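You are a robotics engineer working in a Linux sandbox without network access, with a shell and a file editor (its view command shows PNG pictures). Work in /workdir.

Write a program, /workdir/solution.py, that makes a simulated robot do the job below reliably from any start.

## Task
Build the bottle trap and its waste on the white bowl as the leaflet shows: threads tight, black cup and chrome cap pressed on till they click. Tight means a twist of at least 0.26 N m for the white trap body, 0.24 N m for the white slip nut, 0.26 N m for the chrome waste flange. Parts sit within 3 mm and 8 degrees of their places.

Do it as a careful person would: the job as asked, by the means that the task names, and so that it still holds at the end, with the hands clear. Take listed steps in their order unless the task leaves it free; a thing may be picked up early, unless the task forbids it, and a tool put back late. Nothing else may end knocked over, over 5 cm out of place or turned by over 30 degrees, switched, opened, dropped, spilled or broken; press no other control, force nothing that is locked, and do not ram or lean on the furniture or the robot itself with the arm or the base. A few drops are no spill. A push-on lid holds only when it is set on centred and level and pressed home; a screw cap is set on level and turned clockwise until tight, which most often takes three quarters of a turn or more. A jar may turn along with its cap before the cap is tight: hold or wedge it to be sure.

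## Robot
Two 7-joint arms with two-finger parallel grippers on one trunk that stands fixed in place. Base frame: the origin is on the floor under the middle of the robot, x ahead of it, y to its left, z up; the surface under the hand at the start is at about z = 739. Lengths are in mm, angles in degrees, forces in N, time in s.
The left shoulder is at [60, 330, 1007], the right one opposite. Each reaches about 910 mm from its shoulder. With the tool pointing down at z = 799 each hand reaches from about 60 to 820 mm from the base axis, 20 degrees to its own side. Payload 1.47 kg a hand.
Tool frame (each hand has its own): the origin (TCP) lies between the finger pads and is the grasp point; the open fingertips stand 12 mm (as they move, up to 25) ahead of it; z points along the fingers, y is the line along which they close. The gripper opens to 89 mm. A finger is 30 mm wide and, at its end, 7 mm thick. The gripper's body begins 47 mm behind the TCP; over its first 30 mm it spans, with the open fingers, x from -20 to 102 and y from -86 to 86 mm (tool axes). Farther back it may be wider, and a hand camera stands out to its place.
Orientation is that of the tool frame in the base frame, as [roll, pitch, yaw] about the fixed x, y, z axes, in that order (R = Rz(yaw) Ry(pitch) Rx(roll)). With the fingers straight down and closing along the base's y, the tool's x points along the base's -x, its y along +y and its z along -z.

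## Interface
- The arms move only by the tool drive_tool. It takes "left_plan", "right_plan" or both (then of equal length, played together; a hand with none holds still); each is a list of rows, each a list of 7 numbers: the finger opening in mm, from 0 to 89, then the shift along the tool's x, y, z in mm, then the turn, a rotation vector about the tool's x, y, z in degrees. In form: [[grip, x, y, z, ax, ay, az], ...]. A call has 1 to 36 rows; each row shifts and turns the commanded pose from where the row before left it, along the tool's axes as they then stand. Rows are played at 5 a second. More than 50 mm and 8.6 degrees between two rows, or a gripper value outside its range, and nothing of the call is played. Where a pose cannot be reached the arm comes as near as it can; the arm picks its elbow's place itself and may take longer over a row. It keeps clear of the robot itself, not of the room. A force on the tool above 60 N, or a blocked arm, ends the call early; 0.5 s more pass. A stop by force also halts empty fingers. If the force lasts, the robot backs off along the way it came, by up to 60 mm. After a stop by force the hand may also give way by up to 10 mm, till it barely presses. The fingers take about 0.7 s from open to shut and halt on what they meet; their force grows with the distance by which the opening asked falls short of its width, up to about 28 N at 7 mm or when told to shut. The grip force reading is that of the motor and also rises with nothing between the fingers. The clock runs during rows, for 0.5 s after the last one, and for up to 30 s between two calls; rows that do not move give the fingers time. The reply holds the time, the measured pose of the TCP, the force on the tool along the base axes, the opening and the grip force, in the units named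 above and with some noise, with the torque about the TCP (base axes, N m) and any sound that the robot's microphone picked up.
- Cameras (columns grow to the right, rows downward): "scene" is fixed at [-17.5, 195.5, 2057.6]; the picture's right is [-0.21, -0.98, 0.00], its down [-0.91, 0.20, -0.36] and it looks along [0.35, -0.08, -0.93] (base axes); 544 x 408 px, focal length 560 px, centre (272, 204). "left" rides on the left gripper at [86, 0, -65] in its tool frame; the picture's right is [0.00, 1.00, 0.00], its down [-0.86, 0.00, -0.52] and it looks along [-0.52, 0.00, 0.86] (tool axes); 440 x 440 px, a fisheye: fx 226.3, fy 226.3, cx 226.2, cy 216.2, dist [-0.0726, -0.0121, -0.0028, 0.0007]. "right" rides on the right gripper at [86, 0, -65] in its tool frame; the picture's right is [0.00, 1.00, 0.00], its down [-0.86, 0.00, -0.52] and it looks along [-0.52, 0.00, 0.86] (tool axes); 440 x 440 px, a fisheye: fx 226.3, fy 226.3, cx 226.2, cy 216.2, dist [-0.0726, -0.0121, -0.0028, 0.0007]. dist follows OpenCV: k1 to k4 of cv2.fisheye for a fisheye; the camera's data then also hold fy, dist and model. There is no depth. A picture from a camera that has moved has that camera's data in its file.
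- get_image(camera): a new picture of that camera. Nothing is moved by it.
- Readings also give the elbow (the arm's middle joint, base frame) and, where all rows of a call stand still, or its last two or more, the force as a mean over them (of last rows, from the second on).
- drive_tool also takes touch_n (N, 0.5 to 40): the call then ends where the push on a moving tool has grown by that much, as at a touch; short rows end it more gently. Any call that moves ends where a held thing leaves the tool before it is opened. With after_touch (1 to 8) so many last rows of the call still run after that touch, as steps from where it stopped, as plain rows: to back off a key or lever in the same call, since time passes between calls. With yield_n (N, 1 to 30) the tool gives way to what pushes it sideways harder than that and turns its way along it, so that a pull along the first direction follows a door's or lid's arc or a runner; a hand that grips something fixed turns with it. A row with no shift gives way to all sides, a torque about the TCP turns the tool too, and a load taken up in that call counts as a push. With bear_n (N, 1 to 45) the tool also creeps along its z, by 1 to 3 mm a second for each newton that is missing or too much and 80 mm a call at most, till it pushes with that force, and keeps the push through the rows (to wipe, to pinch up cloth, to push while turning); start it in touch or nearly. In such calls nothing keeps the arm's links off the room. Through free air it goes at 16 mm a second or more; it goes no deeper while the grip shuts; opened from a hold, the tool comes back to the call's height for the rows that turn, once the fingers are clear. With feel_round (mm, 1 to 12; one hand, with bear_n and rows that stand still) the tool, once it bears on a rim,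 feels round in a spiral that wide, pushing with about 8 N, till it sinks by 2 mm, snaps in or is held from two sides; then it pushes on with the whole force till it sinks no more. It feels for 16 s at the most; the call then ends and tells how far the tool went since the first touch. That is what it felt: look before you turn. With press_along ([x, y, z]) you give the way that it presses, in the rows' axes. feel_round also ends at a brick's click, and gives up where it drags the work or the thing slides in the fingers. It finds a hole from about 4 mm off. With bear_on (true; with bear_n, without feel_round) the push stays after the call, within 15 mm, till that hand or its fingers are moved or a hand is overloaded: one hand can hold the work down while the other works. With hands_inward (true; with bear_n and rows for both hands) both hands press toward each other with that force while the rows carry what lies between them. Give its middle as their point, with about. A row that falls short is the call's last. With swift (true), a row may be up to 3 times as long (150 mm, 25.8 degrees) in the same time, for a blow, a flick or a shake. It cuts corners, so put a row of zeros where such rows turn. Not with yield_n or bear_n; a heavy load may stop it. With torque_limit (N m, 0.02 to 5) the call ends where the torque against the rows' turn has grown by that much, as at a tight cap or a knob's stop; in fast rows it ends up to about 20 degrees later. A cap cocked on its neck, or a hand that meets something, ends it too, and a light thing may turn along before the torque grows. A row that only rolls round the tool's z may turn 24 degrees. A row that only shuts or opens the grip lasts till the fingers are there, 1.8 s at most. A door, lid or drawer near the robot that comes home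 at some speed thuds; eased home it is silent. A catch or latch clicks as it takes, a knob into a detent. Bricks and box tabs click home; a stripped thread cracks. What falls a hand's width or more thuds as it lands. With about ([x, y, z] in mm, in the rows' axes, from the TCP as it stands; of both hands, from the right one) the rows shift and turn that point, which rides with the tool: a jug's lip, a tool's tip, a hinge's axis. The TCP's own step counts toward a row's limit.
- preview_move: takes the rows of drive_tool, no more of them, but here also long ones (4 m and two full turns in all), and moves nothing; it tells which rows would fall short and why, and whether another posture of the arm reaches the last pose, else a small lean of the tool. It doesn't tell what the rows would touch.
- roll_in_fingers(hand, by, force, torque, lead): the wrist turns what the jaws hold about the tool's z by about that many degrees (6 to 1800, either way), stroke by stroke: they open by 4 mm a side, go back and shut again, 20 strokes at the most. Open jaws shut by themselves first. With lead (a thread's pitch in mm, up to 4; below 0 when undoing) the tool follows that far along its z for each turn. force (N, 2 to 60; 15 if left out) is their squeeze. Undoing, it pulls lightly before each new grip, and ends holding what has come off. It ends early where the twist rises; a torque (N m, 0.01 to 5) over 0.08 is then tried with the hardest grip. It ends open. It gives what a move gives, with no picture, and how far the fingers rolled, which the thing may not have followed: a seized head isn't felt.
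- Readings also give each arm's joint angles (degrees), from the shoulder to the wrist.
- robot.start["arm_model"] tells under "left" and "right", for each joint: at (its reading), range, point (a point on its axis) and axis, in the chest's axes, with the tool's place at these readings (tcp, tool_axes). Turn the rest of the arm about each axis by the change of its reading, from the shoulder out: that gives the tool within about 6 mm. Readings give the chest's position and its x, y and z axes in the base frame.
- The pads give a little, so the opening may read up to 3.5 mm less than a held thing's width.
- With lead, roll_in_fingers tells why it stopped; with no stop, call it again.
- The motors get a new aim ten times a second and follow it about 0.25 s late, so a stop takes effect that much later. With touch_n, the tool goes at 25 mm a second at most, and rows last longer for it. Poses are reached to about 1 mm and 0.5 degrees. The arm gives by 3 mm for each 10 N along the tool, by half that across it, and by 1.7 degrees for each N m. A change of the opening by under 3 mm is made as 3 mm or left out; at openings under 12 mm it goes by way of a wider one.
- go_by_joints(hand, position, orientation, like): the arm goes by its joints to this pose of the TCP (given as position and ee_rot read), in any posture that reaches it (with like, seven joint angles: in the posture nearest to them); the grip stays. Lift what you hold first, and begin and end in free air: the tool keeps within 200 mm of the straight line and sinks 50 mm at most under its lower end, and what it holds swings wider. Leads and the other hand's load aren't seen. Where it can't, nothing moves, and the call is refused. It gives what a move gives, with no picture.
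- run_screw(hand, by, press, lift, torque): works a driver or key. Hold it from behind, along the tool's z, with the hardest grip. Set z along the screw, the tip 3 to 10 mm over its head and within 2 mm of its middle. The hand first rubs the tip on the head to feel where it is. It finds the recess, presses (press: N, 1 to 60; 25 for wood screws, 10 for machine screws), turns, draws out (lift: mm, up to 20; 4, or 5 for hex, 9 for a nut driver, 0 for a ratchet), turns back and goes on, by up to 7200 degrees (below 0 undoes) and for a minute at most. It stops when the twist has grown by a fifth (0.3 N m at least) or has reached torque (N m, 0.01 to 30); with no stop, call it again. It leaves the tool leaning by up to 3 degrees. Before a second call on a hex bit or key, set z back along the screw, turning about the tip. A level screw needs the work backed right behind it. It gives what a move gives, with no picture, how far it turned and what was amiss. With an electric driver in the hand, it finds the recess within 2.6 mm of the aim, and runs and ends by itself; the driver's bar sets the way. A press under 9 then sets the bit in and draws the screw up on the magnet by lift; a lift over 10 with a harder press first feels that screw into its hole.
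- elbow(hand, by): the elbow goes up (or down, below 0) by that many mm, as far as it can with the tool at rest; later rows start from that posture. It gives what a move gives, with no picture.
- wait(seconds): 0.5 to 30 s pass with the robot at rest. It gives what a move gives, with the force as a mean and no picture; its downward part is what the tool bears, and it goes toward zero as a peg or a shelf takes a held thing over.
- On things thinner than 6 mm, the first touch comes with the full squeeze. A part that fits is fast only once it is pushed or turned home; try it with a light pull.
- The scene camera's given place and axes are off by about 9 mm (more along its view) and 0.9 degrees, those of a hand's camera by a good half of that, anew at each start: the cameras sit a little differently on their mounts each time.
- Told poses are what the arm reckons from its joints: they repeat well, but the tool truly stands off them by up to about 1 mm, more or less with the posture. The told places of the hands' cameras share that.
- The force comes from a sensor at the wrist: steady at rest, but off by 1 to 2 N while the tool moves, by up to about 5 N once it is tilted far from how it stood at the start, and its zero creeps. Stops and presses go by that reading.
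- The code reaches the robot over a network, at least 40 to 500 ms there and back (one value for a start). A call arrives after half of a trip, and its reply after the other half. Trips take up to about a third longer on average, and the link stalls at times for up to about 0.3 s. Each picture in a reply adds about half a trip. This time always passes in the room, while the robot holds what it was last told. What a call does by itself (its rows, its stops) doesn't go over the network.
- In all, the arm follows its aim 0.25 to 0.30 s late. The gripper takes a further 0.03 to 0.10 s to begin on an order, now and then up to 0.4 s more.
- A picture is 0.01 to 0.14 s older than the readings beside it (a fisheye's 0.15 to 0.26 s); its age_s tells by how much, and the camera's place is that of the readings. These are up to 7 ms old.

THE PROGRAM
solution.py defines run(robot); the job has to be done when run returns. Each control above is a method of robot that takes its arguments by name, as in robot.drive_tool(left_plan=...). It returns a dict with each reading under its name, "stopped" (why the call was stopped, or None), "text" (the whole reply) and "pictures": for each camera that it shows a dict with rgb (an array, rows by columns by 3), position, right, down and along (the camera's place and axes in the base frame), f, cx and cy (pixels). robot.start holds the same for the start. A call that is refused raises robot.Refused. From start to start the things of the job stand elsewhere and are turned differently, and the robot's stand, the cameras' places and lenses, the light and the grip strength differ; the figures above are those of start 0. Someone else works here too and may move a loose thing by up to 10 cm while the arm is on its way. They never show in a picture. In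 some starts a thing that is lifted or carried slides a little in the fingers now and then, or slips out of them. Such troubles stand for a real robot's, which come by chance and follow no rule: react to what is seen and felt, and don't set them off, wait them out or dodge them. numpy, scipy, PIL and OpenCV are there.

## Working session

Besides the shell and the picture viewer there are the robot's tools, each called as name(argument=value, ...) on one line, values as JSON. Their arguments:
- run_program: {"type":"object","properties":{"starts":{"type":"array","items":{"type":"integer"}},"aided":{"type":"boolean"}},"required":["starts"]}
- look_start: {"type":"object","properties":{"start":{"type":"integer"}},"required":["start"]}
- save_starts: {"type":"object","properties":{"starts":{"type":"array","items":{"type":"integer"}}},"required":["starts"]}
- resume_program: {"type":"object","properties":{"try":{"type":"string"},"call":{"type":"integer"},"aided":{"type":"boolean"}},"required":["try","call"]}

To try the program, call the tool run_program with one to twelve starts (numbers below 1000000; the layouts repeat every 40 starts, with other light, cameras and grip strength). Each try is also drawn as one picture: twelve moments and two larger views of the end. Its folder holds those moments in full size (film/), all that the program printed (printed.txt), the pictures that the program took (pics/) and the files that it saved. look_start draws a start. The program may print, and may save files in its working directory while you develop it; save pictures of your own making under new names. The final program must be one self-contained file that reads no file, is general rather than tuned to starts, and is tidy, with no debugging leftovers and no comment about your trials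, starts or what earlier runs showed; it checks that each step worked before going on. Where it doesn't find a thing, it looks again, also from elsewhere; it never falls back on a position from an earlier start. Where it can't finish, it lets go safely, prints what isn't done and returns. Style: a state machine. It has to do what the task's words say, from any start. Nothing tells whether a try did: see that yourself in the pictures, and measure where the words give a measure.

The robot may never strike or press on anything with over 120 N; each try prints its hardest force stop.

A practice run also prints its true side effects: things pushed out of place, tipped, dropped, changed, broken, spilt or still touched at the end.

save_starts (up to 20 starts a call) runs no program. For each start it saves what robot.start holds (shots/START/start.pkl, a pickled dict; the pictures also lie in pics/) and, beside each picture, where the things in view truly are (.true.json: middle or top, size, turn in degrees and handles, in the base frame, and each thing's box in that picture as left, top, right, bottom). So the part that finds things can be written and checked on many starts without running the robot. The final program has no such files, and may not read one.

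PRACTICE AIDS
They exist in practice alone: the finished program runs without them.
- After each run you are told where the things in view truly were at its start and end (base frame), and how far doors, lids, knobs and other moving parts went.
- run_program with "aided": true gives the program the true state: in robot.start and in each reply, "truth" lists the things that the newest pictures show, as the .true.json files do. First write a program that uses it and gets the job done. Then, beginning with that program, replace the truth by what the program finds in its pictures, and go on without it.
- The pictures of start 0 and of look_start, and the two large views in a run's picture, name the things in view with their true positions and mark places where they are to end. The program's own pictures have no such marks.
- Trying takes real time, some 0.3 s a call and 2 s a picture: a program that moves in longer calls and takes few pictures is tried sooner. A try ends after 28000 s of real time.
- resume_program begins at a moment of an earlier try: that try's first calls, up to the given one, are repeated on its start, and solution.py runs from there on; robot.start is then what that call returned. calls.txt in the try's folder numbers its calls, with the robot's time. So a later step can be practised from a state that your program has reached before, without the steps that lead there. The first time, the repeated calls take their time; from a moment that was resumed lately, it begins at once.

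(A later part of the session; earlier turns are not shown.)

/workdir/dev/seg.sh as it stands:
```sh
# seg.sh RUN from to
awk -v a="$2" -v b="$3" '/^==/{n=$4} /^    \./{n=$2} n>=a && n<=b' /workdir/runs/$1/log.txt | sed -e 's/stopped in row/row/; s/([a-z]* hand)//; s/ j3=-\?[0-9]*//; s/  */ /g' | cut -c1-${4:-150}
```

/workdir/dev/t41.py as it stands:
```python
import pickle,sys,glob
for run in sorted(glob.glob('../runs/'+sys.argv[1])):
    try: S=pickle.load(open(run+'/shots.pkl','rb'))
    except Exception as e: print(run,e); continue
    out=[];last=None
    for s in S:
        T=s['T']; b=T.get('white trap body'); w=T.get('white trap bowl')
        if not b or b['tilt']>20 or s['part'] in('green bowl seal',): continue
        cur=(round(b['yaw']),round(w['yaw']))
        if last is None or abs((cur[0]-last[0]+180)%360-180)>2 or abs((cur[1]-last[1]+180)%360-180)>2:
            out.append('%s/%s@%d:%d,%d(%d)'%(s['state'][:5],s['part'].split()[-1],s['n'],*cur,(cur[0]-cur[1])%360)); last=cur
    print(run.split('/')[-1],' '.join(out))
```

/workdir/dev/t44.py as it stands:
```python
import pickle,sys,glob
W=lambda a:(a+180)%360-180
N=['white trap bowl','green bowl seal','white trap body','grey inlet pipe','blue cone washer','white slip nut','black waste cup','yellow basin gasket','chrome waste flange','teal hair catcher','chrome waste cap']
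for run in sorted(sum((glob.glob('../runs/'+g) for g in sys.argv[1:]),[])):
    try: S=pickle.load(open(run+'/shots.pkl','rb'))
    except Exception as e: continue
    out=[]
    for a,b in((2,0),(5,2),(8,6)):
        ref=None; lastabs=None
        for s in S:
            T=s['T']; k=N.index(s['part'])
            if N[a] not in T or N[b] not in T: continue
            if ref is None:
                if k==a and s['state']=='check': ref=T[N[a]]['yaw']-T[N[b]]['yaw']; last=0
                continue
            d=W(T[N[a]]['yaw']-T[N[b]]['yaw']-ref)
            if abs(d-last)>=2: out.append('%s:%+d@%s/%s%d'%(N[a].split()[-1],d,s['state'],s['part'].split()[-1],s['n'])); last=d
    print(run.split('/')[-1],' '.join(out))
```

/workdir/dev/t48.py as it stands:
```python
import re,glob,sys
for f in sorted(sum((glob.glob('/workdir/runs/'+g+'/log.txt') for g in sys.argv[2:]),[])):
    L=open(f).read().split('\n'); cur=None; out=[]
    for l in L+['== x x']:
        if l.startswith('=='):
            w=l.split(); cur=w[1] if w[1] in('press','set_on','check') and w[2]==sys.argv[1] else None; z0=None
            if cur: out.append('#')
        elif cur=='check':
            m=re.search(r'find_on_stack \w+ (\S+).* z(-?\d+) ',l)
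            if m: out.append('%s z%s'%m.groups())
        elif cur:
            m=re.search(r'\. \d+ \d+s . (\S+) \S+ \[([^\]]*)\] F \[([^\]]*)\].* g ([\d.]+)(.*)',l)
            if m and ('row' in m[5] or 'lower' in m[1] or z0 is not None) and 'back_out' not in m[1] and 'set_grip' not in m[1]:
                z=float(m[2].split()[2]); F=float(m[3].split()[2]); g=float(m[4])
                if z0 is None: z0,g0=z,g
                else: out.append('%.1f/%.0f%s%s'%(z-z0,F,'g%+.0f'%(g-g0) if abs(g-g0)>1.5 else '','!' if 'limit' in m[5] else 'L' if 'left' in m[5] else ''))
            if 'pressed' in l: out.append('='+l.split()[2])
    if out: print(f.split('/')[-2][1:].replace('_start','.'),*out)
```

```bash
cd /workdir; grep -c "blocked" runs/03[89]*/log.txt runs/04[04]*/log.txt | grep -v ":0"; grep -h "blocked" runs/03[2-9]*/log.txt runs/04[04]*/log.txt | sed "s/  */ /g" | cut -c1-200 | head; echo; grep "its limit" runs/03[89]*/log.txt runs/04[04]*/log.txt | grep "    \." | sed "s/  */ /g; s/runs.//; s/.log.txt//; s/stopped.*limit/LIMIT/" | cut -c1-150; cd dev; python3 t48.py cap '039_*' '04[04]_*' | cut -c1-170
```

```text
 . 306 642s r bear<press_home 6 [564.8 -38.2 918.6] F [ 0.6 -2.7 4.3] Tz -0.05 g 35.3 j3=3 stopped in row 6 (right hand): the arm was blocked
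PRESS: the right arm didn't get there: stopped in row 6 (right hand): the arm was blocked; the commanded pose is now the measured one
RESULT setbacks built 2 t=1268 real=2153 press(pipe)@306: the right arm didn't get there: stopped in row 6 (right hand): the arm was blocked; the commanded pose is now the measured one | press(pipe)@3
 . 345 603s l bear<press_home 5 [692.6 29.4 940.4] F [ 1.5 -0.7 1.8] Tz 0.00 g 34.5 j3=-1 stopped in row 5 (left hand): the arm was blocked
PRESS: the left arm didn't get there: stopped in row 5 (left hand): the arm was blocked; the commanded pose is now the measured one
RESULT setbacks built 2 t=955 real=1739 grasp(seal)@124: the green bowl seal has moved | locate(seal)@130: the green bowl seal has moved | press(pipe)@345: the left arm didn't get there: stopped in ro

038_start1009: . 385 750s r bear<press_home 2 [450.9 -87.7 914.5] F [-0.4 -0.3 -0.3] Tz -0.01 g 35.9 j3=7 LIMIT at 60 N (the readings are from
038_start1009: . 397 776s r press_home<press 8 [450.5 -87.4 914.3] F [-0.4 -0.2 0.3] Tz -0.01 g 35.9 j3=8 LIMIT at 60 N (the readings are from
040_start1019: . 440 701s l go<approach 5 [481.6 199. 903.1] F [-1.6 0.7 5.5] Tz 0.01 g 48.8 j3=-10 LIMIT at 91 N (the readings are from 
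040_start1019: . 441 702s l go<approach J [493.5 212.7 904.8] F [-1.5 -2. 5.9] Tz 0.01 g 49.6 dq15 j3=-11 LIMIT at 90 N (the readings are from after t
040_start1019: . 442 704s l go<approach J [473.7 211.1 902.8] F [-1.9 -0.4 5.3] Tz 0.02 g 49.6 dq9 j3=-9 LIMIT at 93 N (the readings are from after th
040_start1019: . 443 705s l go<approach J [512.7 210.4 901.9] F [ 2.1 -1.2 1.3] Tz 0.02 g 49.1 dq12 j3=-10 LIMIT at 80 N (the readings are from after 
040_start1019: . 444 707s l go<approach J [554.9 232.3 878.1] F [-0.6 -1. 1.6] Tz 0.07 g 49.1 dq8 j3=1 LIMIT at 61 N (the readings are from after the
39.1018 # -0.6/11 0.1/1 # -0.5/15 -1.8/22 -1.3/2 =-0.5 # 0.81 z238
39.1022 # -0.4/12 0.0/3 # -0.4/16 -0.5/23 -0.7/33 -1.8/39 -1.3/3 =0.0 # 0.77 z239
39.1024 # -0.4/11 -0.1/1 # -0.7/15 -1.6/23 -1.3/2 =0.6 # 0.84 z238
39.1028 # -2.2/10 -1.6/2 # -0.5/15 -0.3/2 =0.2 # 0.77 z239
39.1030 # -1.3/11 -1.1/2 # -0.1/16 0.3/1 =-0.2 # 0.77 z237
39.1031 # -0.3/11 0.0/2 # -0.5/15 -0.8/24 -1.9/32 -1.4/1 =0.3 # 0.85 z238
39.1032 # -1.6/10 -1.2/1 # -0.3/15 0.0/1 =-0.2 # 0.86 z239
39.1033 # -1.4/11 -0.9/2 # -0.3/15 0.0/0 =-0.2 # 0.82 z238
39.1042 # -1.2/10 -0.8/1 # 0.1/15 0.4/1 =0.4 # 0.83 z238
39.1043 # -9.3/5 -9.3/5 -9.2/4 -9.4/6 -9.3/4 -9.4/5 -9.3/3 -9.3/5 -9.2/4 -9.2/6 -9.3/4 -9.4/6 -9.6/12 -9.3/2 # -0.2/15 -0.4/23 -1.6/32 -1.1/2 =0.6 # 0.80 z238
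39.1045 # -0.5/11 0.0/3 # -0.4/14 -1.3/23 -0.9/1 =0.0 # 0.85 z239
40.1007 # -6.9/2 -8.4/10 -8.2/2 # -0.3/15 0.0/2 =-0.2 # 0.83 z238
40.1010 # -0.3/7 -0.2/5 -0.3/7 -0.3/5 -0.5/7 -1.1/13 -1.0/2 # -0.4/17 -0.4/26 -0.5/35 -0.6/41 -2.0/46 -1.4/4 =-0.1 # 0.78 z238
40.1011 # -0.4/4 -1.6/10 -1.3/0 # -0.5/14 -0.7/23 -1.0/31 -2.2/38 -1.3/2 =-0.2 # 0.84 z239
40.1012 # -1.1/11 -0.7/2 # -0.5/15 -0.3/2 =-0.3 # 0.80 z238
40.1014 # -0.5/12 -0.3/2 # -0.1/15 -1.7/22 -1.1/2 =-0.0 # 0.85 z238
40.1016 # -1.6/10 -1.2/2 # -0.4/14 -0.1/0 =-0.5 # 0.73 z238
40.1034 # -1.1/12 -0.6/2 # -0.6/17 -0.3/3 =-0.1 # 0.76 z238
40.1036 # -0.4/13 -0.2/0 # -0.4/14 -0.5/24 -0.7/32 -1.7/39 -1.3/2 =0.2 # 0.85 z238
40.1037 # # -0.4/11 0.0/1 # -0.5/15 -0.7/25 -1.6/31 -1.2/2 =-0.0 # 0.80 z238
40.1039 # -1.0/6 -0.9/4 -0.9/5 -0.9/4 -1.0/6 -0.8/4 -1.0/6 -1.0/4 -1.1/5 -1.1/4 -1.2/5 -1.1/12 -0.8/0 # -0.4/14 -1.0/22 -1.8/32 -1.2/1 =0.1 # 0.84 z239
44.1020 # -1.2/10 -1.0/1 # -0.3/14 0.0/0 =-0.4 # 0.76 z238
44.1021 # -0.5/12 0.0/1 # -1.5/14 -0.9/3 =-0.1 # 0.82 z238
44.1023 # -0.3/0 1.6/-1 -0.4/0 0.8/-1 -8.7/2 -9.2/11 -8.8/0 # -0.4/14 -0.3/25 -0.4/32 -1.5/38 -1.0/0 =0.1 # 0.83 z239
44.1025 # -1.6/10 -0.9/2 # -0.3/15 0.0/1 =-0.4 # 0.81 z238
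44.1026 # -0.8/12 -0.4/1 # -0.3/16 -0.6/24 -1.5/31 -1.2/3 =0.1 # 0.86 z238
44.1027 # 0.1/0 2.0/-1 -0.1/0 2.1/-1 -0.1/0 1.6/-2 -0.2/-0 1.9/-1 -0.1/-0 2.3/-1 0.0/0 1.8/-1 0.1/-0 2.1/-1 0.0/0 1.9/-1 -0.1/-1 1.2/-1 0.0/0 1.7/-1 0.1/-0 1.6/-1 -8.6/-0
44.1038 # -1.1/11 0.0/3 # -0.5/15 -1.7/23 -1.3/2 =-0.3 # 0.78 z238
44.1049 # -0.2/11 0.2/1 # -0.2/15 -0.4/23 -0.5/33 -1.6/39 -1.1/3 =0.1 # 0.75 z239
44.1057 # -1.4/9 -1.1/1 # -0.2/16 0.1/0 =-0.3 # 0.74 z239
44.1059 # -0.3/6 -0.3/4 -0.5/7 -0.2/5 -0.4/7 -0.2/4 -0.4/6 -0.2/4 -0.4/6 -0.4/4 -0.6/6 -2.2/10 -1.1/3 # -0.2/16 0.0/1 =-0.3 # 0.84 z239
```

```bash
cd /workdir/dev; python3 t44.py '044_*'; python3 t41.py '044_*' | cut -c1-250 | sed 's/set_o.body@[0-9]*:[-0-9,()]* //'; grep -h "find_on_stack washer" ../runs/044*/log.txt | sed "s/  */ /g" | cut -c1-140; sh seg.sh 044_start1021 318 332 170
```

```text
044_start1020 
044_start1021 
044_start1023 
044_start1025 
044_start1026 
044_start1027 
044_start1029 
044_start1038 
044_start1049 
044_start1057 
044_start1059 
044_start1075 
044_start1020 check/body@282:31,1(30) check/body@296:-75,-105(30) check/nut@468:-97,-127(30)
044_start1021 inspe/body@335:38,-34(72) check/body@362:28,-43(71) check/body@376:-59,-130(71) check/nut@547:-91,-162(71)
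044_start1023 check/body@271:95,-4(99) check/body@285:-60,-159(99) check/nut@477:-89,173(98)
044_start1025 check/body@275:73,-21(94) check/body@289:-60,-153(93) check/nut@451:-83,-177(94)
044_start1026 check/body@265:21,-78(99) check/body@284:76,-23(99) check/nut@457:-88,173(99)
044_start1027 check/body@245:-17,-111(94) check/body@259:-60,-154(94) check/nut@429:-88,178(94)
044_start1029 
044_start1038 check/body@247:124,64(60) check/body@261:-75,-135(60) check/nut@439:-93,-152(59)
044_start1049 check/body@329:-62,-72(10) check/body@343:45,36(9) check/nut@513:-91,-101(10)
044_start1057 check/body@303:-71,-141(70) check/body@317:60,-10(70) check/nut@487:-92,-162(70)
044_start1059 check/body@271:89,-81(170) check/body@285:-60,129(171) check/nut@454:-86,104(170)
044_start1075 
 fit find_on_stack washer 0.88 moved [ 0.3 -0. -1. ] true [555.0, 54.0, 888.0] z124 yaw-19 t0 err [-0.2 -0.4 -0.5] t0.1 yaw0
 fit find_on_stack washer 0.88 moved [-0.2 -0.3 -0.9] true [446.0, 73.0, 886.0] z124 yaw106 t0 err [ 0.2 -0.3 0.1] t0.1 yaw0
 fit find_on_stack washer 0.88 moved [ 1.4 0.4 -1.5] true [523.0, 3.0, 878.0] z125 yaw-68 t0 err [-0.5 0.7 -0.6] t0.4 yaw0
 fit find_on_stack washer 0.83 moved [-0.5 -0.5 -1.3] true [508.0, 10.0, 878.0] z124 yaw-171 t0 err [-1.1 -1. 0. ] t0.3 yaw0
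 fit find_on_stack washer 0.81 moved [ 0.6 -0.6 -1.3] true [608.0, -49.0, 869.0] z124 yaw141 t0 err [ 0.8 0.2 -0.8] t0.3 yaw0
 fit find_on_stack washer 0.82 moved [ 0.4 0. -0.6] true [518.0, 29.0, 872.0] z125 yaw7 t0 err [-0.1 0.7 0.2] t0.3 yaw0
 fit find_on_stack washer 0.77 moved [ 0.3 0.1 -1. ] true [494.0, 53.0, 873.0] z124 yaw117 t0 err [ 0.1 -0.2 -0.3] t0.4 yaw0
 fit find_on_stack washer 0.83 moved [-0.5 -0.2 -2.1] true [450.0, -87.0, 885.0] z125 yaw-179 t0 err [-0.1 0. -0.9] t0.3 yaw-0
 fit find_on_stack washer 0.85 moved [-0.3 -0.2 -1.7] true [500.0, -46.0, 880.0] z125 yaw40 t0 err [ 0.5 0.5 -0.8] t0.2 yaw-0
 fit find_on_stack washer 0.90 moved [-0.1 0.1 -1. ] true [535.0, 33.0, 884.0] z125 yaw126 t0 err [-1.1 0. -0.9] t0.2 yaw0
 . 318 550s l bear<screw_body 2 [446.5 72.2 865.2] F [ 1.7 -0.1 10.2] Tz -0.01 g 51.9 
 . 319 552s r screw_body<screw 6 [408.9 63.3 794.2] F [-18.5 -4.9 0.4] Tz 0.02 g 44.4 
 . 320 552s l turn<nip 1 [446.8 72.5 865.2] F [ 1.8 -0.6 10.3] Tz 0.43 g 51.9 
 twist 0.43 turned 1170
 . 321 554s l turn<nip 1 [446.7 72.8 865.2] F [ 2.1 -0.8 10.3] Tz 0.39 g 51.9 
 twist 0.39 turned 1172
 . 322 556s r screw_body<screw 3 [408.3 63.7 795.3] F [-1. -0.7 0.9] Tz 0.00 g 44.4 row 3 : the held thing left the tool
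 . 323 558s r screw_body<screw 1 [409. 64. 793.7] F [-0.4 -0.5 0.1] Tz 0.02 g 46.4 
 . 324 559s r set_grip<screw_body 1 [409.8 63.7 793.9] F [-0.5 -0.1 0.3] Tz -0.01 g 61.5 
 . 325 560s r screw_body<screw 2 [399.4 60.9 793.4] F [0. 0.1 0.6] Tz -0.02 g 61.5 
 . 326 561s r back_out<go 4 [373.4 54. 828. ] F [-0.1 -0.1 0.2] Tz -0.01 g 61.5 
 . 327 564s l bear<release 1 [446. 72.5 865.3] F [ 1.1 -0.2 0.7] Tz -0.02 g 51.9 
 . 328 565s l set_grip<release 1 [446.2 71.4 865.2] F [ 0. -0.2 0.5] Tz 0.00 g 66.4 
SCREW: there is no clear way for the right arm
== recover body 328 565s real 977
 . 329 566s l back_out<recover 6 [445.8 71.8 944.5] F [ 0. -0.4 0.5] Tz 0.00 g 66.4 
== inspect body 329 566s real 978
 . 330 568s r go<park 4 [329.2 -0.5 899. ] F [-0.3 -0.2 0.5] Tz 0.00 g 61.5 
 . 331 571s r go<park J [ 466.7 -289.2 1003. ] F [-0.5 0.2 0.7] Tz 0.02 g 61.5 dq0
 . 332 573s r go<park J [ 360.4 -438.8 1085.9] F [0.5 0. 0. ] Tz 0.00 g 61.5 dq1
```

```bash
cd /workdir; wc -l src/*.py; cat src/i_build.py
```

```text
   134 src/a_geom.py
    76 src/b_cam.py
   108 src/c_shape.py
   107 src/d_fit.py
   157 src/e_kit.py
   242 src/e_search.py
   278 src/f_arm.py
   305 src/g_plan.py
   117 src/h_wrench.py
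   629 src/i_build.py
  2153 total
# ------------------------------------------------------- the state machine

HOVER = 16.0
MOST_SETBACKS = 8
MOST_ATTEMPTS = 14
PECKS = [radius * turn(Z * 360 * number / count)[:, 0]
         for radius, count in ((0, 2), (0.9, 5), (1.8, 9), (2.8, 12)) for number in range(count)]


class State(Enum):
    CALIBRATE = auto()
    SURVEY = auto()
    CHOOSE = auto()
    LOCATE = auto()
    GRASP = auto()
    SET_DOWN = auto()
    SET_ON = auto()
    PRESS = auto()
    SCREW = auto()
    AIM_OUTLET = auto()
    CHECK = auto()
    INSPECT = auto()
    RECOVER = auto()
    FINISH = auto()


class Destination(NamedTuple):
    state: State         # that takes a part there
    places: list         # the part's poses to choose from
    way_out: np.ndarray  # the shift by which the hand leaves


class Builder:
    """Each state has a method of its name, which returns the next state or raises a Setback."""

    def __init__(self, robot):
        self.link, self.bench = Link(robot), Bench()
        self.pilot = Pilot(self.link, self.bench)
        self.bowl, _, self.body, _, _, self.nut, self.cup, *_ = self.bench.kit
        self.arm, self.part, self.views, self.destination = self.pilot.arms[0], self.bench.loose[0], [], None
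        self.setbacks, self.attempts, self.surveys, self.is_on_stack = 0, 0, 0, False

    def run(self):
        state = State.CALIBRATE
        while state is not None:
            try:
                state = getattr(self, state.name.lower())()
            except Setback as setback:
                print(f"{state.name}: {setback}")
                self.setbacks += setback.weight
                self.pilot.variety = 0.5 * self.setbacks
                state = State.RECOVER if self.setbacks < MOST_SETBACKS else State.FINISH

    # Getting to know the work place

    def calibrate(self):
        """Finds the bowl, calibrates both arms on it, then finds the board and the leaflet."""
        self.bowl.pose, self.bench.level = None, TABLE + BOARD_THICKNESS
        for arm in self.pilot.arms:
            arm.calibration = Calibration()
            arm.swing_to(arm.home, arm.kinematics.solve(arm.home))
        views = [view for arm in self.pilot.arms for view in self.calibrate_arm(arm)]
        self.bench.board = pose(self.bowl.pose[:3, 3], find_board(views, self.bench.level)[:3, :3]) @ pose(-BOWL_ON_BOARD)
        self.bench.leaflet = find_leaflet(views, self.bench.board)
        self.bench.peg = apply(self.bench.board, PEG)
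        return State.SURVEY

    def calibrate_arm(self, arm):
        """Looks at the bowl from all sides and touches its rim; returns two views of the whole table."""
        known, overviews, views, feet = self.bowl.pose, [], [], []
        for sideways in (300, 100, -100):
            place = [510 + 25 * (self.setbacks % 3), (sideways - 50 * (self.setbacks % 2)) * arm.side, TABLE + 310]
            tool = pose(place, turn(Z * 180) @ DOWN @ turn(Y * 31))
            arm.swing_to(tool, arm.kinematics.solve(tool))
            arm.set_grip(0)
            overviews.append(arm.look())
        arm.calibration.white = np.percentile(overviews[-1].rgb, 85, axis=(0, 1))
        foot = apply(find_board(overviews, self.bench.level), BOWL_ON_BOARD) if known is None else known[:3, 3]
        for distance in (130, 80, 80, 80, 80):
            self.bowl.pose, self.bench.level = pose(foot), foot[2]
            views.append(self.pilot.look_at(arm, foot + Z * self.bowl.shape.height, distance, views[-2:]))
            arm.calibration.mount = np.eye(4)
            feet.append(find_bowl(self.bowl, views[-1], foot))
            if feet[-1] is None:
                raise Setback("the bowl isn't to be seen")
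            foot = guess_mount(views, feet)
        _, foot = fit_mount(self.bowl, views + overviews, foot, 9)
        self.bowl.pose, self.bench.level = pose(foot), foot[2]
        error = Z * self.press_home(self.bowl, [arm], 22)
        arm.calibration.mount = shifted(arm.calibration.mount, error @ views[0].told[:3, :3])
        score, foot = fit_mount(self.bowl, views + overviews, foot + error, 0)
        if score < 0.72 - 0.05 * self.setbacks or (known is not None and norm(foot - known[:3, 3]) > 8):
            raise Setback(f"the {arm.name} camera's views of the bowl don't agree")
        self.bowl.pose = pose(foot) if known is None else known
        self.bench.level = self.bowl.pose[2, 3]
        arm.calibration.offset = self.bowl.pose[:3, 3] - foot
        arm.settle()
        self.pilot.park(arm)
        return overviews[:2]

    def survey(self):
        """Looks over the board for all loose parts; when that is repeated, also farther round it."""
        length, width = BOARD_HALF
        places = [(0.2, -0.5), (0.2, 0.5), (0.62, 0.5), (0.62, -0.5), (1.05, -0.5), (1.05, 0.5)]
        if self.surveys:
            places += [(1.5, 0.7), (1.5, -0.7), (0.9, -1.2), (0.3, -1.2), (0.9, 1.3), (1.4, 1.6), (1.9, 0)]
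        views = []
        for arm in (self.arm, self.arm.mate):
            eyes = [(-arm.side * x * length, y * width, 240 + 20 * (self.surveys % 3)) for x, y in places]
            views += self.pilot.look_down(arm, apply(self.bench.board, eyes))
        reach = np.array([width + 110, length + 150]) + 250 * bool(self.surveys)
        taken = self.bench.sites([self.bowl])
        for part, where in find_parts(self.bench.loose, views, self.bench.board[:3, 3], reach, taken).items():
            part.pose = where
        self.surveys += 1
        missing = [part for part in self.bench.loose if part.pose is None]
        self.is_on_stack = self.part in missing
        if missing and (self.surveys == 1 or self.is_on_stack):
            raise Setback(f"the {missing[0].name} isn't to be seen")
        return State.CHOOSE

    def choose(self):
        """Takes the leaflet's next part, or first one that stands where the body's outlet will sweep."""
        if not self.bench.loose:
            return State.FINISH
        self.part, self.is_on_stack = self.bench.loose[0], False
        if self.part.pose is None:
            return State.SURVEY
        if self.part is self.body:
            self.part = next(filter(self.is_in_the_way, self.bench.loose[1:]), self.body)
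        return State.LOCATE

    def is_in_the_way(self, part):
        if part.pose is None:
            return False
        skin = part.skin - self.bowl.pose[:3, 3]
        return np.any((skin[:, 2] > 52) & (norm(skin[:, :2]) < 68))

    # Fetching a part

    def look_round(self, point, distance):
        views = [self.pilot.look_at(self.arm, point, distance)]
        return views + [self.pilot.look_at(self.arm, point, distance, views)]

    def locate(self):
        """Looks at the part from close by; if it has gone, searches round there."""
        part, level = self.part, self.bench.level
        plan = self.setbacks % 3 < 2 and self.plan_grasp()
        self.arm = plan[1] if plan else self.pilot.nearer(part.middle)
        self.views = self.look_round(part.middle, 65 + part.shape.extent)
        score, where = refine(part, self.views, part.pose, level)
        if score > CERTAIN and self.is_at(part, where, self.views[-1]):
            part.pose = where
            return State.GRASP
        taken = self.bench.sites(other for other in self.bench.kit if other is not part)
        for views in (self.views, self.views[-1:]):
            found = find_parts([part], views, np.array([*part.middle[:2], level]), (130, 130), taken)
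            if found and self.is_at(part, found[part], self.views[-1]):
                moved = apart(found[part], part.pose)[0] > 25 or len(views) == 1
                part.pose = found[part]
                if moved:
                    raise Setback(f"the {part.name} has moved")
                return State.GRASP
        part.pose = None
        raise Setback(f"the {part.name} has gone")

    def is_at(self, part, where, view):
        score, seen = rated_fit(part, [view], where, (1.5, 1.5, 0, 0, 0, 0), 3, self.hiders(part))
        return score > POSSIBLE and apart(seen, where)[0] < 3

    def destinations(self):
        """Where the part may go next, the best first."""
        part = self.part
        if part is self.bench.loose[0]:
            yield Destination(State.SET_ON, [self.bench.on_stack(part.rest, yaw) for yaw in AZIMUTHS],
                              Z * max(part.entry + HOVER - part.rest, 35))
        yield from self.resting_places(part.pose)

    def resting_places(self, origin):
        """Free places on the board for the part to stand at and, if it is lying, to lie at."""
        part = self.part
        spots = self.bench.free_spots(part, origin[:3, 3])
        lying = next(tilt for tilt in (*part.tilts, 90) if tilt > 40)
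        for tilts in [[0], [lying, -lying]][:1 + (tilt_of(origin) > 40)]:
            attitudes = [part.shape.resting(tilt) for tilt in tilts]
            yield Destination(State.SET_DOWN, [pose(spot, turn(Z * yaw)) @ attitude for spot in spots
                                               for yaw in AZIMUTHS[::2] for attitude in attitudes], Z * STAND_OFF)

    def way_up(self):
        if self.is_on_stack:
            return Z * max(STAND_OFF, self.bench.level + self.part.entry + HOVER - self.part.pose[2, 3])
        return STAND_OFF * (self.part.pose[:3, 2] if tilt_of(self.part.pose) < 30 else Z)

    def way_aside(self):
        return np.zeros(3) if self.is_on_stack else self.bench.way_aside(self.part)

    def plan_grasp(self):
        """A grasp that suits both where the part lies and where it goes: that destination, the arm and its load."""
        part, work = self.part, [self.part, *self.bench.stack]
        way_up, way_aside = self.way_up(), self.way_aside()
        for destination in self.destinations():
            state, places, way_out = destination
            least, plan = np.inf, None
            ways = [(hold, lean) for hold in part.holds for lean in hold.leans]
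            for (rank, (hold, lean)), arm in itertools.product(enumerate(ways), self.pilot.arms):
                penalty = 0.3 * rank * part.pose[2, 2] ** 2 + 0.4 * (arm is not self.arm)
                tools = [tool for tool in (part.pose @ hold.tool(azimuth, lean) for azimuth in AZIMUTHS)
                         if penalty < least and tool[2, 2] < -0.3 and abs(tool[2, 1]) < 0.45]
                gaps = hold.clear, hold.width
                room = Room(self.bench, arm, gaps, work if self.is_on_stack else [part])
                if way_aside.any():
                    tools = [tool for tool in tools if room.cost(shifted(tool, way_aside), way_up) < np.inf]
                cost, tool = self.pilot.best(room, tools, way_up)
                if penalty + cost < least:
                    room = Room(self.bench, arm, gaps, work if state is State.SET_ON else (), [part])
                    in_tool = inverse(tool) @ part.pose
                    grasp = hold.tool(90, lean) if part.shape.is_round else inverse(in_tool)
                    cost += penalty + self.pilot.best(room, places @ grasp, way_out)[0]
                    if cost < least:
                        least, plan = cost, (destination, arm, Load(part, hold, part.pose, grasp, in_tool))
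            if plan:
                return plan
        return None

    def grasp(self):
        """Makes sure that the part is still there, takes it and lifts it."""
        self.count_attempt()
        plan = self.plan_grasp()
        if plan is None:
            self.part.pose = None
            raise Setback(f"there is no way to take the {self.part.name}")
        self.destination, arm, load = plan
        self.arm, part, hold, way_up = arm, self.part, load.hold, self.way_up()
        self.pilot.approach(arm, part.pose @ inverse(load.in_tool), way_up, max(hold.clear, 40))
        view = arm.look()
        if not self.is_on_stack:
            if not self.is_at(part, part.pose, view):
                raise Setback(f"the {part.name} has moved")
            where = refine(part, [*self.views, view], part.pose, self.bench.level)[1]
            part.pose = pose(where[:3, 3], swing(part.pose[:3, 2], where[:3, 2]) @ part.pose[:3, :3])
        arm.set_grip(hold.clear)
        arm.reach_in(part.pose @ inverse(load.in_tool))
        arm.set_grip(hold.grip)
        load.in_tool = inverse(arm.tool) @ part.pose
        load.in_tool[1, 3] -= apply(load.in_tool, Z * hold.height)[1]
        if not arm.has(hold):
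            arm.set_grip(hold.clear)
            raise Setback(f"the fingers have missed the {part.name}")
        way_aside = self.way_aside()
        arm.load, part.pose, self.is_on_stack, self.link.clicks = load, None, False, 0
        if way_aside.any():
            arm.move(shifted(arm.aim, Z * 5), 3)
            arm.move(shifted(arm.aim, way_aside), 8)
        arm.back_out()
        self.see_load(arm.look())
        return self.destination.state

    def see_load(self, view):
        """Measures how the part sits in the fingers."""
        arm, part, load = self.arm, self.part, self.arm.load
        if not arm.has(load.hold):
            arm.load = None
            raise Setback(f"the {part.name} has slipped out")
        guess, closing = arm.tool @ load.in_tool, arm.tool[:3, 1]
        across = unit(np.cross(closing, Z))
        axes = np.column_stack([across, closing, np.cross(across, closing)])
        score, where = rated_fit(part, [view], guess, (1, 0.3, 0.4, 0.3, 1.5, 0.3), 4, axes=axes)
        for reach in (7, 14):
            slid_score, slid = rated_fit(part, [view], guess, (6, 0.5, 6, 1, 10, 1), reach, axes=axes)
            if slid_score > score + (0.04 if apart(slid, where)[0] > 3 else 0.08):
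                score, where = slid_score, slid
        if score < LIKELY - 0.03 * self.setbacks:
            load.slack = part.shape.extent
            raise Setback(f"the {part.name} isn't seen in the fingers")
        load.in_tool = inverse(arm.tool) @ where

    def carry(self, destinations, lift):
        """Takes the load to above the first destination that it can reach; returns the tool's pose down there."""
        arm, load = self.arm, self.arm.load
        for state, places, way_out in destinations:
            room = Room(self.bench, arm, (load.hold.clear, load.hold.width), self.bench.stack * (state is State.SET_ON))
            cost, tool = self.pilot.best(room, places @ load.grasp, way_out)
            if cost < np.inf:
                self.pilot.approach(arm, tool, Z * lift)
                arm.retreat = tool[:3, 3] + way_out, Z
                return tool
        raise Setback(f"there is no way to put down the {self.part.name}")

    def let_go(self):
        arm, load = self.arm, self.arm.load
        self.part.pose, arm.load = arm.tool @ load.in_tool, None
        arm.set_grip(load.hold.clear)
< truncated lines 305-339 >
...ck(part.entry + HOVER)[:3, 3], upright(held))
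            if max(apart(held, lined_up)) < 2.5:
                break
            arm.move(lined_up @ inverse(load.in_tool), 10)
        arm.move(shifted(lined_up, Z * (4 - HOVER)) @ inverse(load.in_tool), 6)
        self.lower()
        if part.press and part.home < part.rest:
            arm.set_grip(load.hold.grip - load.hold.ease)
            tool = arm.aim
            arm.bear(14, tool)
            arm.bear(0, tool)
        self.is_on_stack, part.turned = True, 0.0
        self.let_go()
        if part.settles:
            return State.CHECK
        return State.PRESS if part.press else State.SCREW

    def lower(self):
        """Lowers the load to its rest; where it catches, pecks round that place."""
        arm, part = self.arm, self.part
        centre, lowest, misses = arm.aim, np.inf, 0
        floor = self.bench.level + arm.aim[2, 3] - (arm.aim @ arm.load.in_tool)[2, 3]
        while misses < len(PECKS):
            x, y, _ = centre[:3, 3] + PECKS[misses]
            if misses > 1:
                arm.play([shifted(arm.aim, Z * 2), pose([x, y, arm.aim[2, 3] + 2], centre[:3, :3])])
            arm.feel(pose([x, y, floor + part.rest - 3], centre[:3, :3]), force=7 if misses else 4)
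            height = arm.tool[2, 3] - floor
            if height < part.rest + (1.3 if misses < 6 else 3.0):
                return
            if height < lowest - 2.5:
                centre, lowest, misses = pose([x, y, 0], centre[:3, :3]), height, 0
            misses += 1
        raise Setback(f"the {part.name} doesn't go on")

    def hiders(self, part):
        return [(other.shape, other.pose) for other in self.bench.stack if other is not part]

    def press(self):
        """Presses the part home."""
        part = self.part
        excess = self.press_home(part, self.pilot.arms, 5)
        if part.clicks and not self.link.clicks:
            raise Setback(f"the {part.name} hasn't clicked")
        if not -2.5 < excess < 2.0:
            raise Setback(f"the {part.name} stands {excess:.1f} mm off its place")
        return State.CHECK

    def press_home(self, part, arms, beyond):
        """Presses on a part, harder and harder till it is home; returns how far above that it stands."""
        hold, way_out = part.press, self.bench.way_over(part, part.press)
        arm, tool = self.plan_press(part, arms, way_out)
        self.arm = arm
        self.pilot.approach(arm, tool, way_out, hold.grip)
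        arm.settle()
        arm.move(pose([*tool[:2, 3], arm.aim[2, 3] - 5], tool[:3, :3]))
        excess = np.inf
        for force in part.forces:
            was_home, excess = excess < 1.2, self.press_with(force, hold, tool, beyond)
            if excess < -beyond or (self.link.clicks if part.clicks else was_home and excess < 1.2):
                break
        arm.bear(0, tool)
        arm.set_grip(arm.gap + 12 if arm.gap > hold.grip + 3 else hold.clear)
        arm.back_out()
        if excess < -beyond:
            raise Setback(f"the hand has passed by the {part.name}")
        return excess

    def plan_press(self, part, arms, way_out):
        """The arm and the pose to press with. The fingers close across the way that a loaded arm drifts."""
        hold, plans = part.press, []
        for arm, (rank, lean) in itertools.product(arms, enumerate(hold.leans)):
            penalty = rank + (arm is not self.arm)
            if penalty < min(plans, key=first, default=[np.inf])[0]:
                tools = [self.bench.on_stack(part.home) @ hold.tool(azimuth, lean) for azimuth in AZIMUTHS]
                tools = [tool for tool in tools if abs(tool[:3, 1] @ arm.outward(tool[:3, 3])) < 0.3]
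                room = Room(self.bench, arm, [hold.grip], self.bench.stack, [part])
                cost, tool = self.pilot.best(room, tools, way_out)
                plans.append((cost + penalty, arm, tool))
        cost, arm, tool = min(plans, key=first)
        if cost == np.inf:
            raise Setback(f"there is no way to press on the {part.name}")
        return arm, tool

    def press_with(self, force, hold, tool, beyond):
        """Follows a part down with some force, as long as it gives way; returns how far above a pose that ends."""
        arm, excess = self.arm, np.inf
        for _ in range(8):
            if arm.read("contact_force")[2] < 4 and not arm.feel(shifted(tool, -Z * beyond)):
                return -np.inf
            before = arm.tool[2, 3]
            met = arm.bear(force, tool)
            excess = arm.tool[2, 3] + hold.give * met - tool[2, 3]
            if excess < -beyond or (met > 0.6 * force and (excess < 1.2 or before - arm.tool[2, 3] < 2)):
                break
        return excess

    def screw(self):
        """Screws the part tight."""
        wrench = Wrench(self.pilot, self.part)
        self.arm = wrench.arm
        try:
            is_tight = self.screw_body(wrench) if self.part is self.body else self.screw_held(wrench)
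        finally:
            wrench.release()
        if not is_tight:
            raise Setback(f"the {self.part.name} doesn't get tight")
        return State.CHECK

    def screw_body(self, wrench):
        """The bowl is pressed to the board, and at last wedged. The barrel, by the outlet, takes the final twist."""
        helper = wrench.arm.mate
        wedge = self.plan_wedge(wrench, helper)
        azimuth = wrench.middle + 12 + (0 if wedge is None else wrap(heading(-wedge[:3, 2]) - wrench.middle))
        wrench.descend()
        if not self.body.turned:
            wrench.turn(self.outlet_past(azimuth + 245 + THREAD_TURN) - 360, 26)
        wrench.run_on(22, 50)
        wrench.turn(max(self.outlet_past(azimuth + 188) - 10, 0))
        wrench.go_round(azimuth + wrap(self.outlet_past(azimuth + 198)))
        if wedge is None or self.setbacks % 3 == 2:
            wrench.change_hold(BODY_COLLAR)
            return wrench.nip(54, 40)
        wrench.change_hold(BODY_BARREL)
        wrench.bear(0)
        outward = unit(-wedge[:3, 2] * [1, 1, 0])
        self.pilot.approach(helper, wedge, -STAND_OFF * wedge[:3, 2], WEDGE_GAP, alone=False)
        helper.reach_in(shifted(wedge, 7 * outward))
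        try:
            if not helper.feel(shifted(wedge, -8 * outward)):
                raise Setback("the hand that wedges hasn't met the bowl")
            wrench.bear(12)
            helper.move(helper.loaded(helper.tool, 26, outward), 3)
            is_tight = wrench.nip(12, 32)
        finally:
            for place in (helper.tool, shifted(wedge, 7 * outward)):
                helper.move(place, 5)
                if helper.gap > WEDGE_GAP + 3:  # the fingers have slid round the bowl
                    helper.set_grip(WEDGE_GAP + 19)
        self.pilot.park(helper)
        return is_tight

    def plan_wedge(self, wrench, helper):
        """The pose at which the other hand jams the bowl in its holder, if possible well off the turning arm."""
        posture = wrench.arm.kinematics.solve(wrench.seat @ BODY_BARREL.tool(wrench.middle, wrench.lean))
        room = Room(self.bench, helper, [WEDGE_GAP], gone=[self.body, *self.bench.stack],
                    obstacles=wrench.arm.kinematics.hull(wrench.arm.joints if posture is None else posture))
        for angles in (np.arange(72, 145, 8), np.arange(32, 72, 8)):
            sides = wrench.middle + wrench.arm.side * angles
            wedges = [self.bench.on_stack(0) @ wedge_pose(side, lean) for side in sides for lean in (42, 38)
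                      if wrench.low + 23 < side < wrench.high - 11]
            if (wedge := self.pilot.best(room, wedges, back=STAND_OFF)[1]) is not None:
                return wedge
        return None

    def screw_held(self, wrench):
        """The other hand holds against: the body's outlet for the nut, the cup for the flange."""
        helper = wrench.arm.mate
        if self.part is self.nut:
            hold, tools = OUTLET_HOLD, self.outlet_grasps(self.body.pose)
        else:
            hold, tools = CUP_HOLD, [self.cup.pose @ CUP_HOLD.tool(yaw, *CUP_HOLD.leans) for yaw in AZIMUTHS]
        room = Room(self.bench, helper, (hold.clear, hold.width), [self.part, *self.bench.stack])
        tool = self.pilot.choose("hold against", room, self.off_the_turning_arm(tools), back=STAND_OFF)
        self.pilot.approach(helper, tool, -STAND_OFF * tool[:3, 2], hold.clear, alone=False)
        try:
            helper.reach_in(tool)
            helper.set_grip(0)
            if not helper.has(hold):
                raise Setback("the hand that holds against has no grip")
            wrench.descend()
            wrench.run_on(6, 90)
            is_tight = wrench.nip(4, 90)
            wrench.release()
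        finally:
            helper.set_grip(hold.clear)
        self.pilot.park(helper)
        return is_tight

    def off_the_turning_arm(self, tools):
        """Those poses at which the hand that holds against comes from its own side of the stack."""
        arm = self.pilot.nearer(self.bowl.middle)
        ahead = heading(arm.outward(self.bowl.middle))
        return [tool for tool in tools if 85 < arm.side * (heading(tool[:3, 2]) - ahead) % 360 < 200]

    def outlet_grasps(self, body_pose):
        return self.off_the_turning_arm(body_pose @ OUTLET.frame @ OUTLET_HOLD.tool(180, lean)
                                        for lean in OUTLET_HOLD.leans)

    def outlet_past(self, direction):
        """How far the outlet has to turn clockwise to point in a direction."""
        return (heading(self.body.pose[:3, 0]) - direction) % 360

    def turn_due(self):
        """How far the outlet has to turn: to the hand that holds against the nut, and after that along the board."""
        if self.part is not self.body:
            angle = self.outlet_past(heading(self.bench.board[:3, 0]))
            return angle if abs(wrap(angle)) > 4 else 0
        helper = self.pilot.nearer(self.bowl.middle).mate
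        room = Room(self.bench, helper, [OUTLET_HOLD.clear], gone=self.bench.kit[:self.bench.kit.index(self.cup)])
        tools = [tool for yaw in AZIMUTHS for tool in self.outlet_grasps(self.bench.on_stack(self.body.home, yaw))]
        least, tool = self.pilot.best(room, tools, back=STAND_OFF)
        if self.pilot.best(room, self.outlet_grasps(self.body.pose), back=STAND_OFF)[0] <= least + 1.5:
            return 0
        return self.outlet_past(heading(-tool[:3, 2]))

    def aim_outlet(self):
        """Turns the whole stack, always clockwise so that no thread comes loose."""
        self.count_attempt()
        angle, wrench = self.turn_due(), Wrench(self.pilot, self.part)
        aimed = self.body.pose @ pose(rotation=turn(-Z * angle))
        try:
            wrench.descend()
            wrench.turn(angle)
        finally:
            wrench.release()
        self.body.pose = aimed
        return State.CHECK

    # Checking, and coping

    def find_on_stack(self, heights):
        """Looks for the part on the stack's axis, near some heights; returns how sure that is, and its pose."""
        part = self.part
        top = max(part.home + part.shape.height, self.bench.highest.home + self.bench.highest.shape.height)
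        self.views = self.look_round(self.bench.on_stack(top)[:3, 3], 55)
        if self.body in (part, *self.bench.stack) and not self.see_outlet() and part.twist:
            return 0.0, part.pose
        yaw = heading(self.body.pose[:3, 0]) if part.twist else 0
        return max((rated_fit(part, self.views, self.bench.on_stack(height, yaw), (1.5, 1.5, 3, 2, 2, 0),
                              hiders=self.hiders(part)) for height in heights), key=first)

    def see_outlet(self):
        """Tells if the body's outlet is seen on the stack, and notes its direction."""
        barrel, seat = Shape(self.body.shape.lathes[0]), self.bench.on_stack(self.body.home)
        if self.part is self.body:  # wedging the bowl can shift the board
            seen, score = fit_pose(barrel, self.views, seat, (3, 3, 2, 0, 0, 0), 9, self.hiders(self.body))
            if score > LIKELY:
                seat[:2, 3] = seen[:2, 3]
                for built in self.bench.stack:
                    built.pose[:2, 3] = seen[:2, 3]
        score, yaw = find_outlet(self.views, seat, [*self.hiders(self.body), (barrel, seat)])
        if score > LIKELY:
            self.body.pose = self.bench.on_stack(self.body.home, yaw)
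        return score > LIKELY

    def check(self):
        """Sees that the part sits at its place, and notes where exactly that is."""
        part = self.part
        score, where = self.find_on_stack([part.home])
        excess = where[2, 3] - self.bench.level - part.home
        if score < LIKELY or not -4 < excess < 2 + 0.15 * self.setbacks or tilt_of(where) > 4 + 0.5 * self.setbacks:
            raise Setback(f"the {part.name} isn't seen at its place")
        part.pose = pose([*apply(where, 2 * part.shape.middle)[:2], self.bench.level + part.home], upright(where))
        if part.twist and self.turn_due():
            return State.AIM_OUTLET
        self.bench.stack.append(part)
        self.setbacks, self.attempts, self.surveys, self.pilot.variety, self.is_on_stack = 0, 0, 0, 0.0, False
        return State.CHOOSE

    def count_attempt(self):
        """Keeps the states from going round in a circle."""
        self.attempts += 1
        if self.attempts > MOST_ATTEMPTS:
            raise Setback(f"there is no progress with the {self.part.name}")

    def inspect(self):
        """Finds out what has become of a part that was left on the stack."""
        part = self.part
        score, where = self.find_on_stack(np.arange(part.home, part.entry + 6, 6))
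        if score < LIKELY + 0.02 * self.setbacks:
            part.pose = None
            return State.CHOOSE
        part.pose = where
        is_seated = where[2, 3] - self.bench.level < part.rest + 3 and tilt_of(where) < 8
        if not is_seated and not part.turned:
            return State.GRASP
        return State.PRESS if part.press else State.SCREW

    def recover(self):
        """Draws the hands back and picks the state to go on with."""
        for arm in self.pilot.arms:
            arm.back_out()
        if self.bench.board is None:
            return State.CALIBRATE
        if self.arm.load:
            return State.SET_DOWN
        return State.INSPECT if self.is_on_stack else State.CHOOSE

    def finish(self):
        """Puts down what is still held, takes the hands away and tells how far the job got."""
        steps = [self.set_down] * bool(self.arm.load) + [partial(self.pilot.park, arm) for arm in self.pilot.arms]
        for step in steps:
            try:
                step()
            except Setback as setback:
                print(f"FINISH: {setback}")
        missing = ", ".join(part.name for part in self.bench.loose)
        print(f"Not done, not built in: {missing}." if missing else "The bottle trap is built.")


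def run(robot):
    Builder(robot).run()
```

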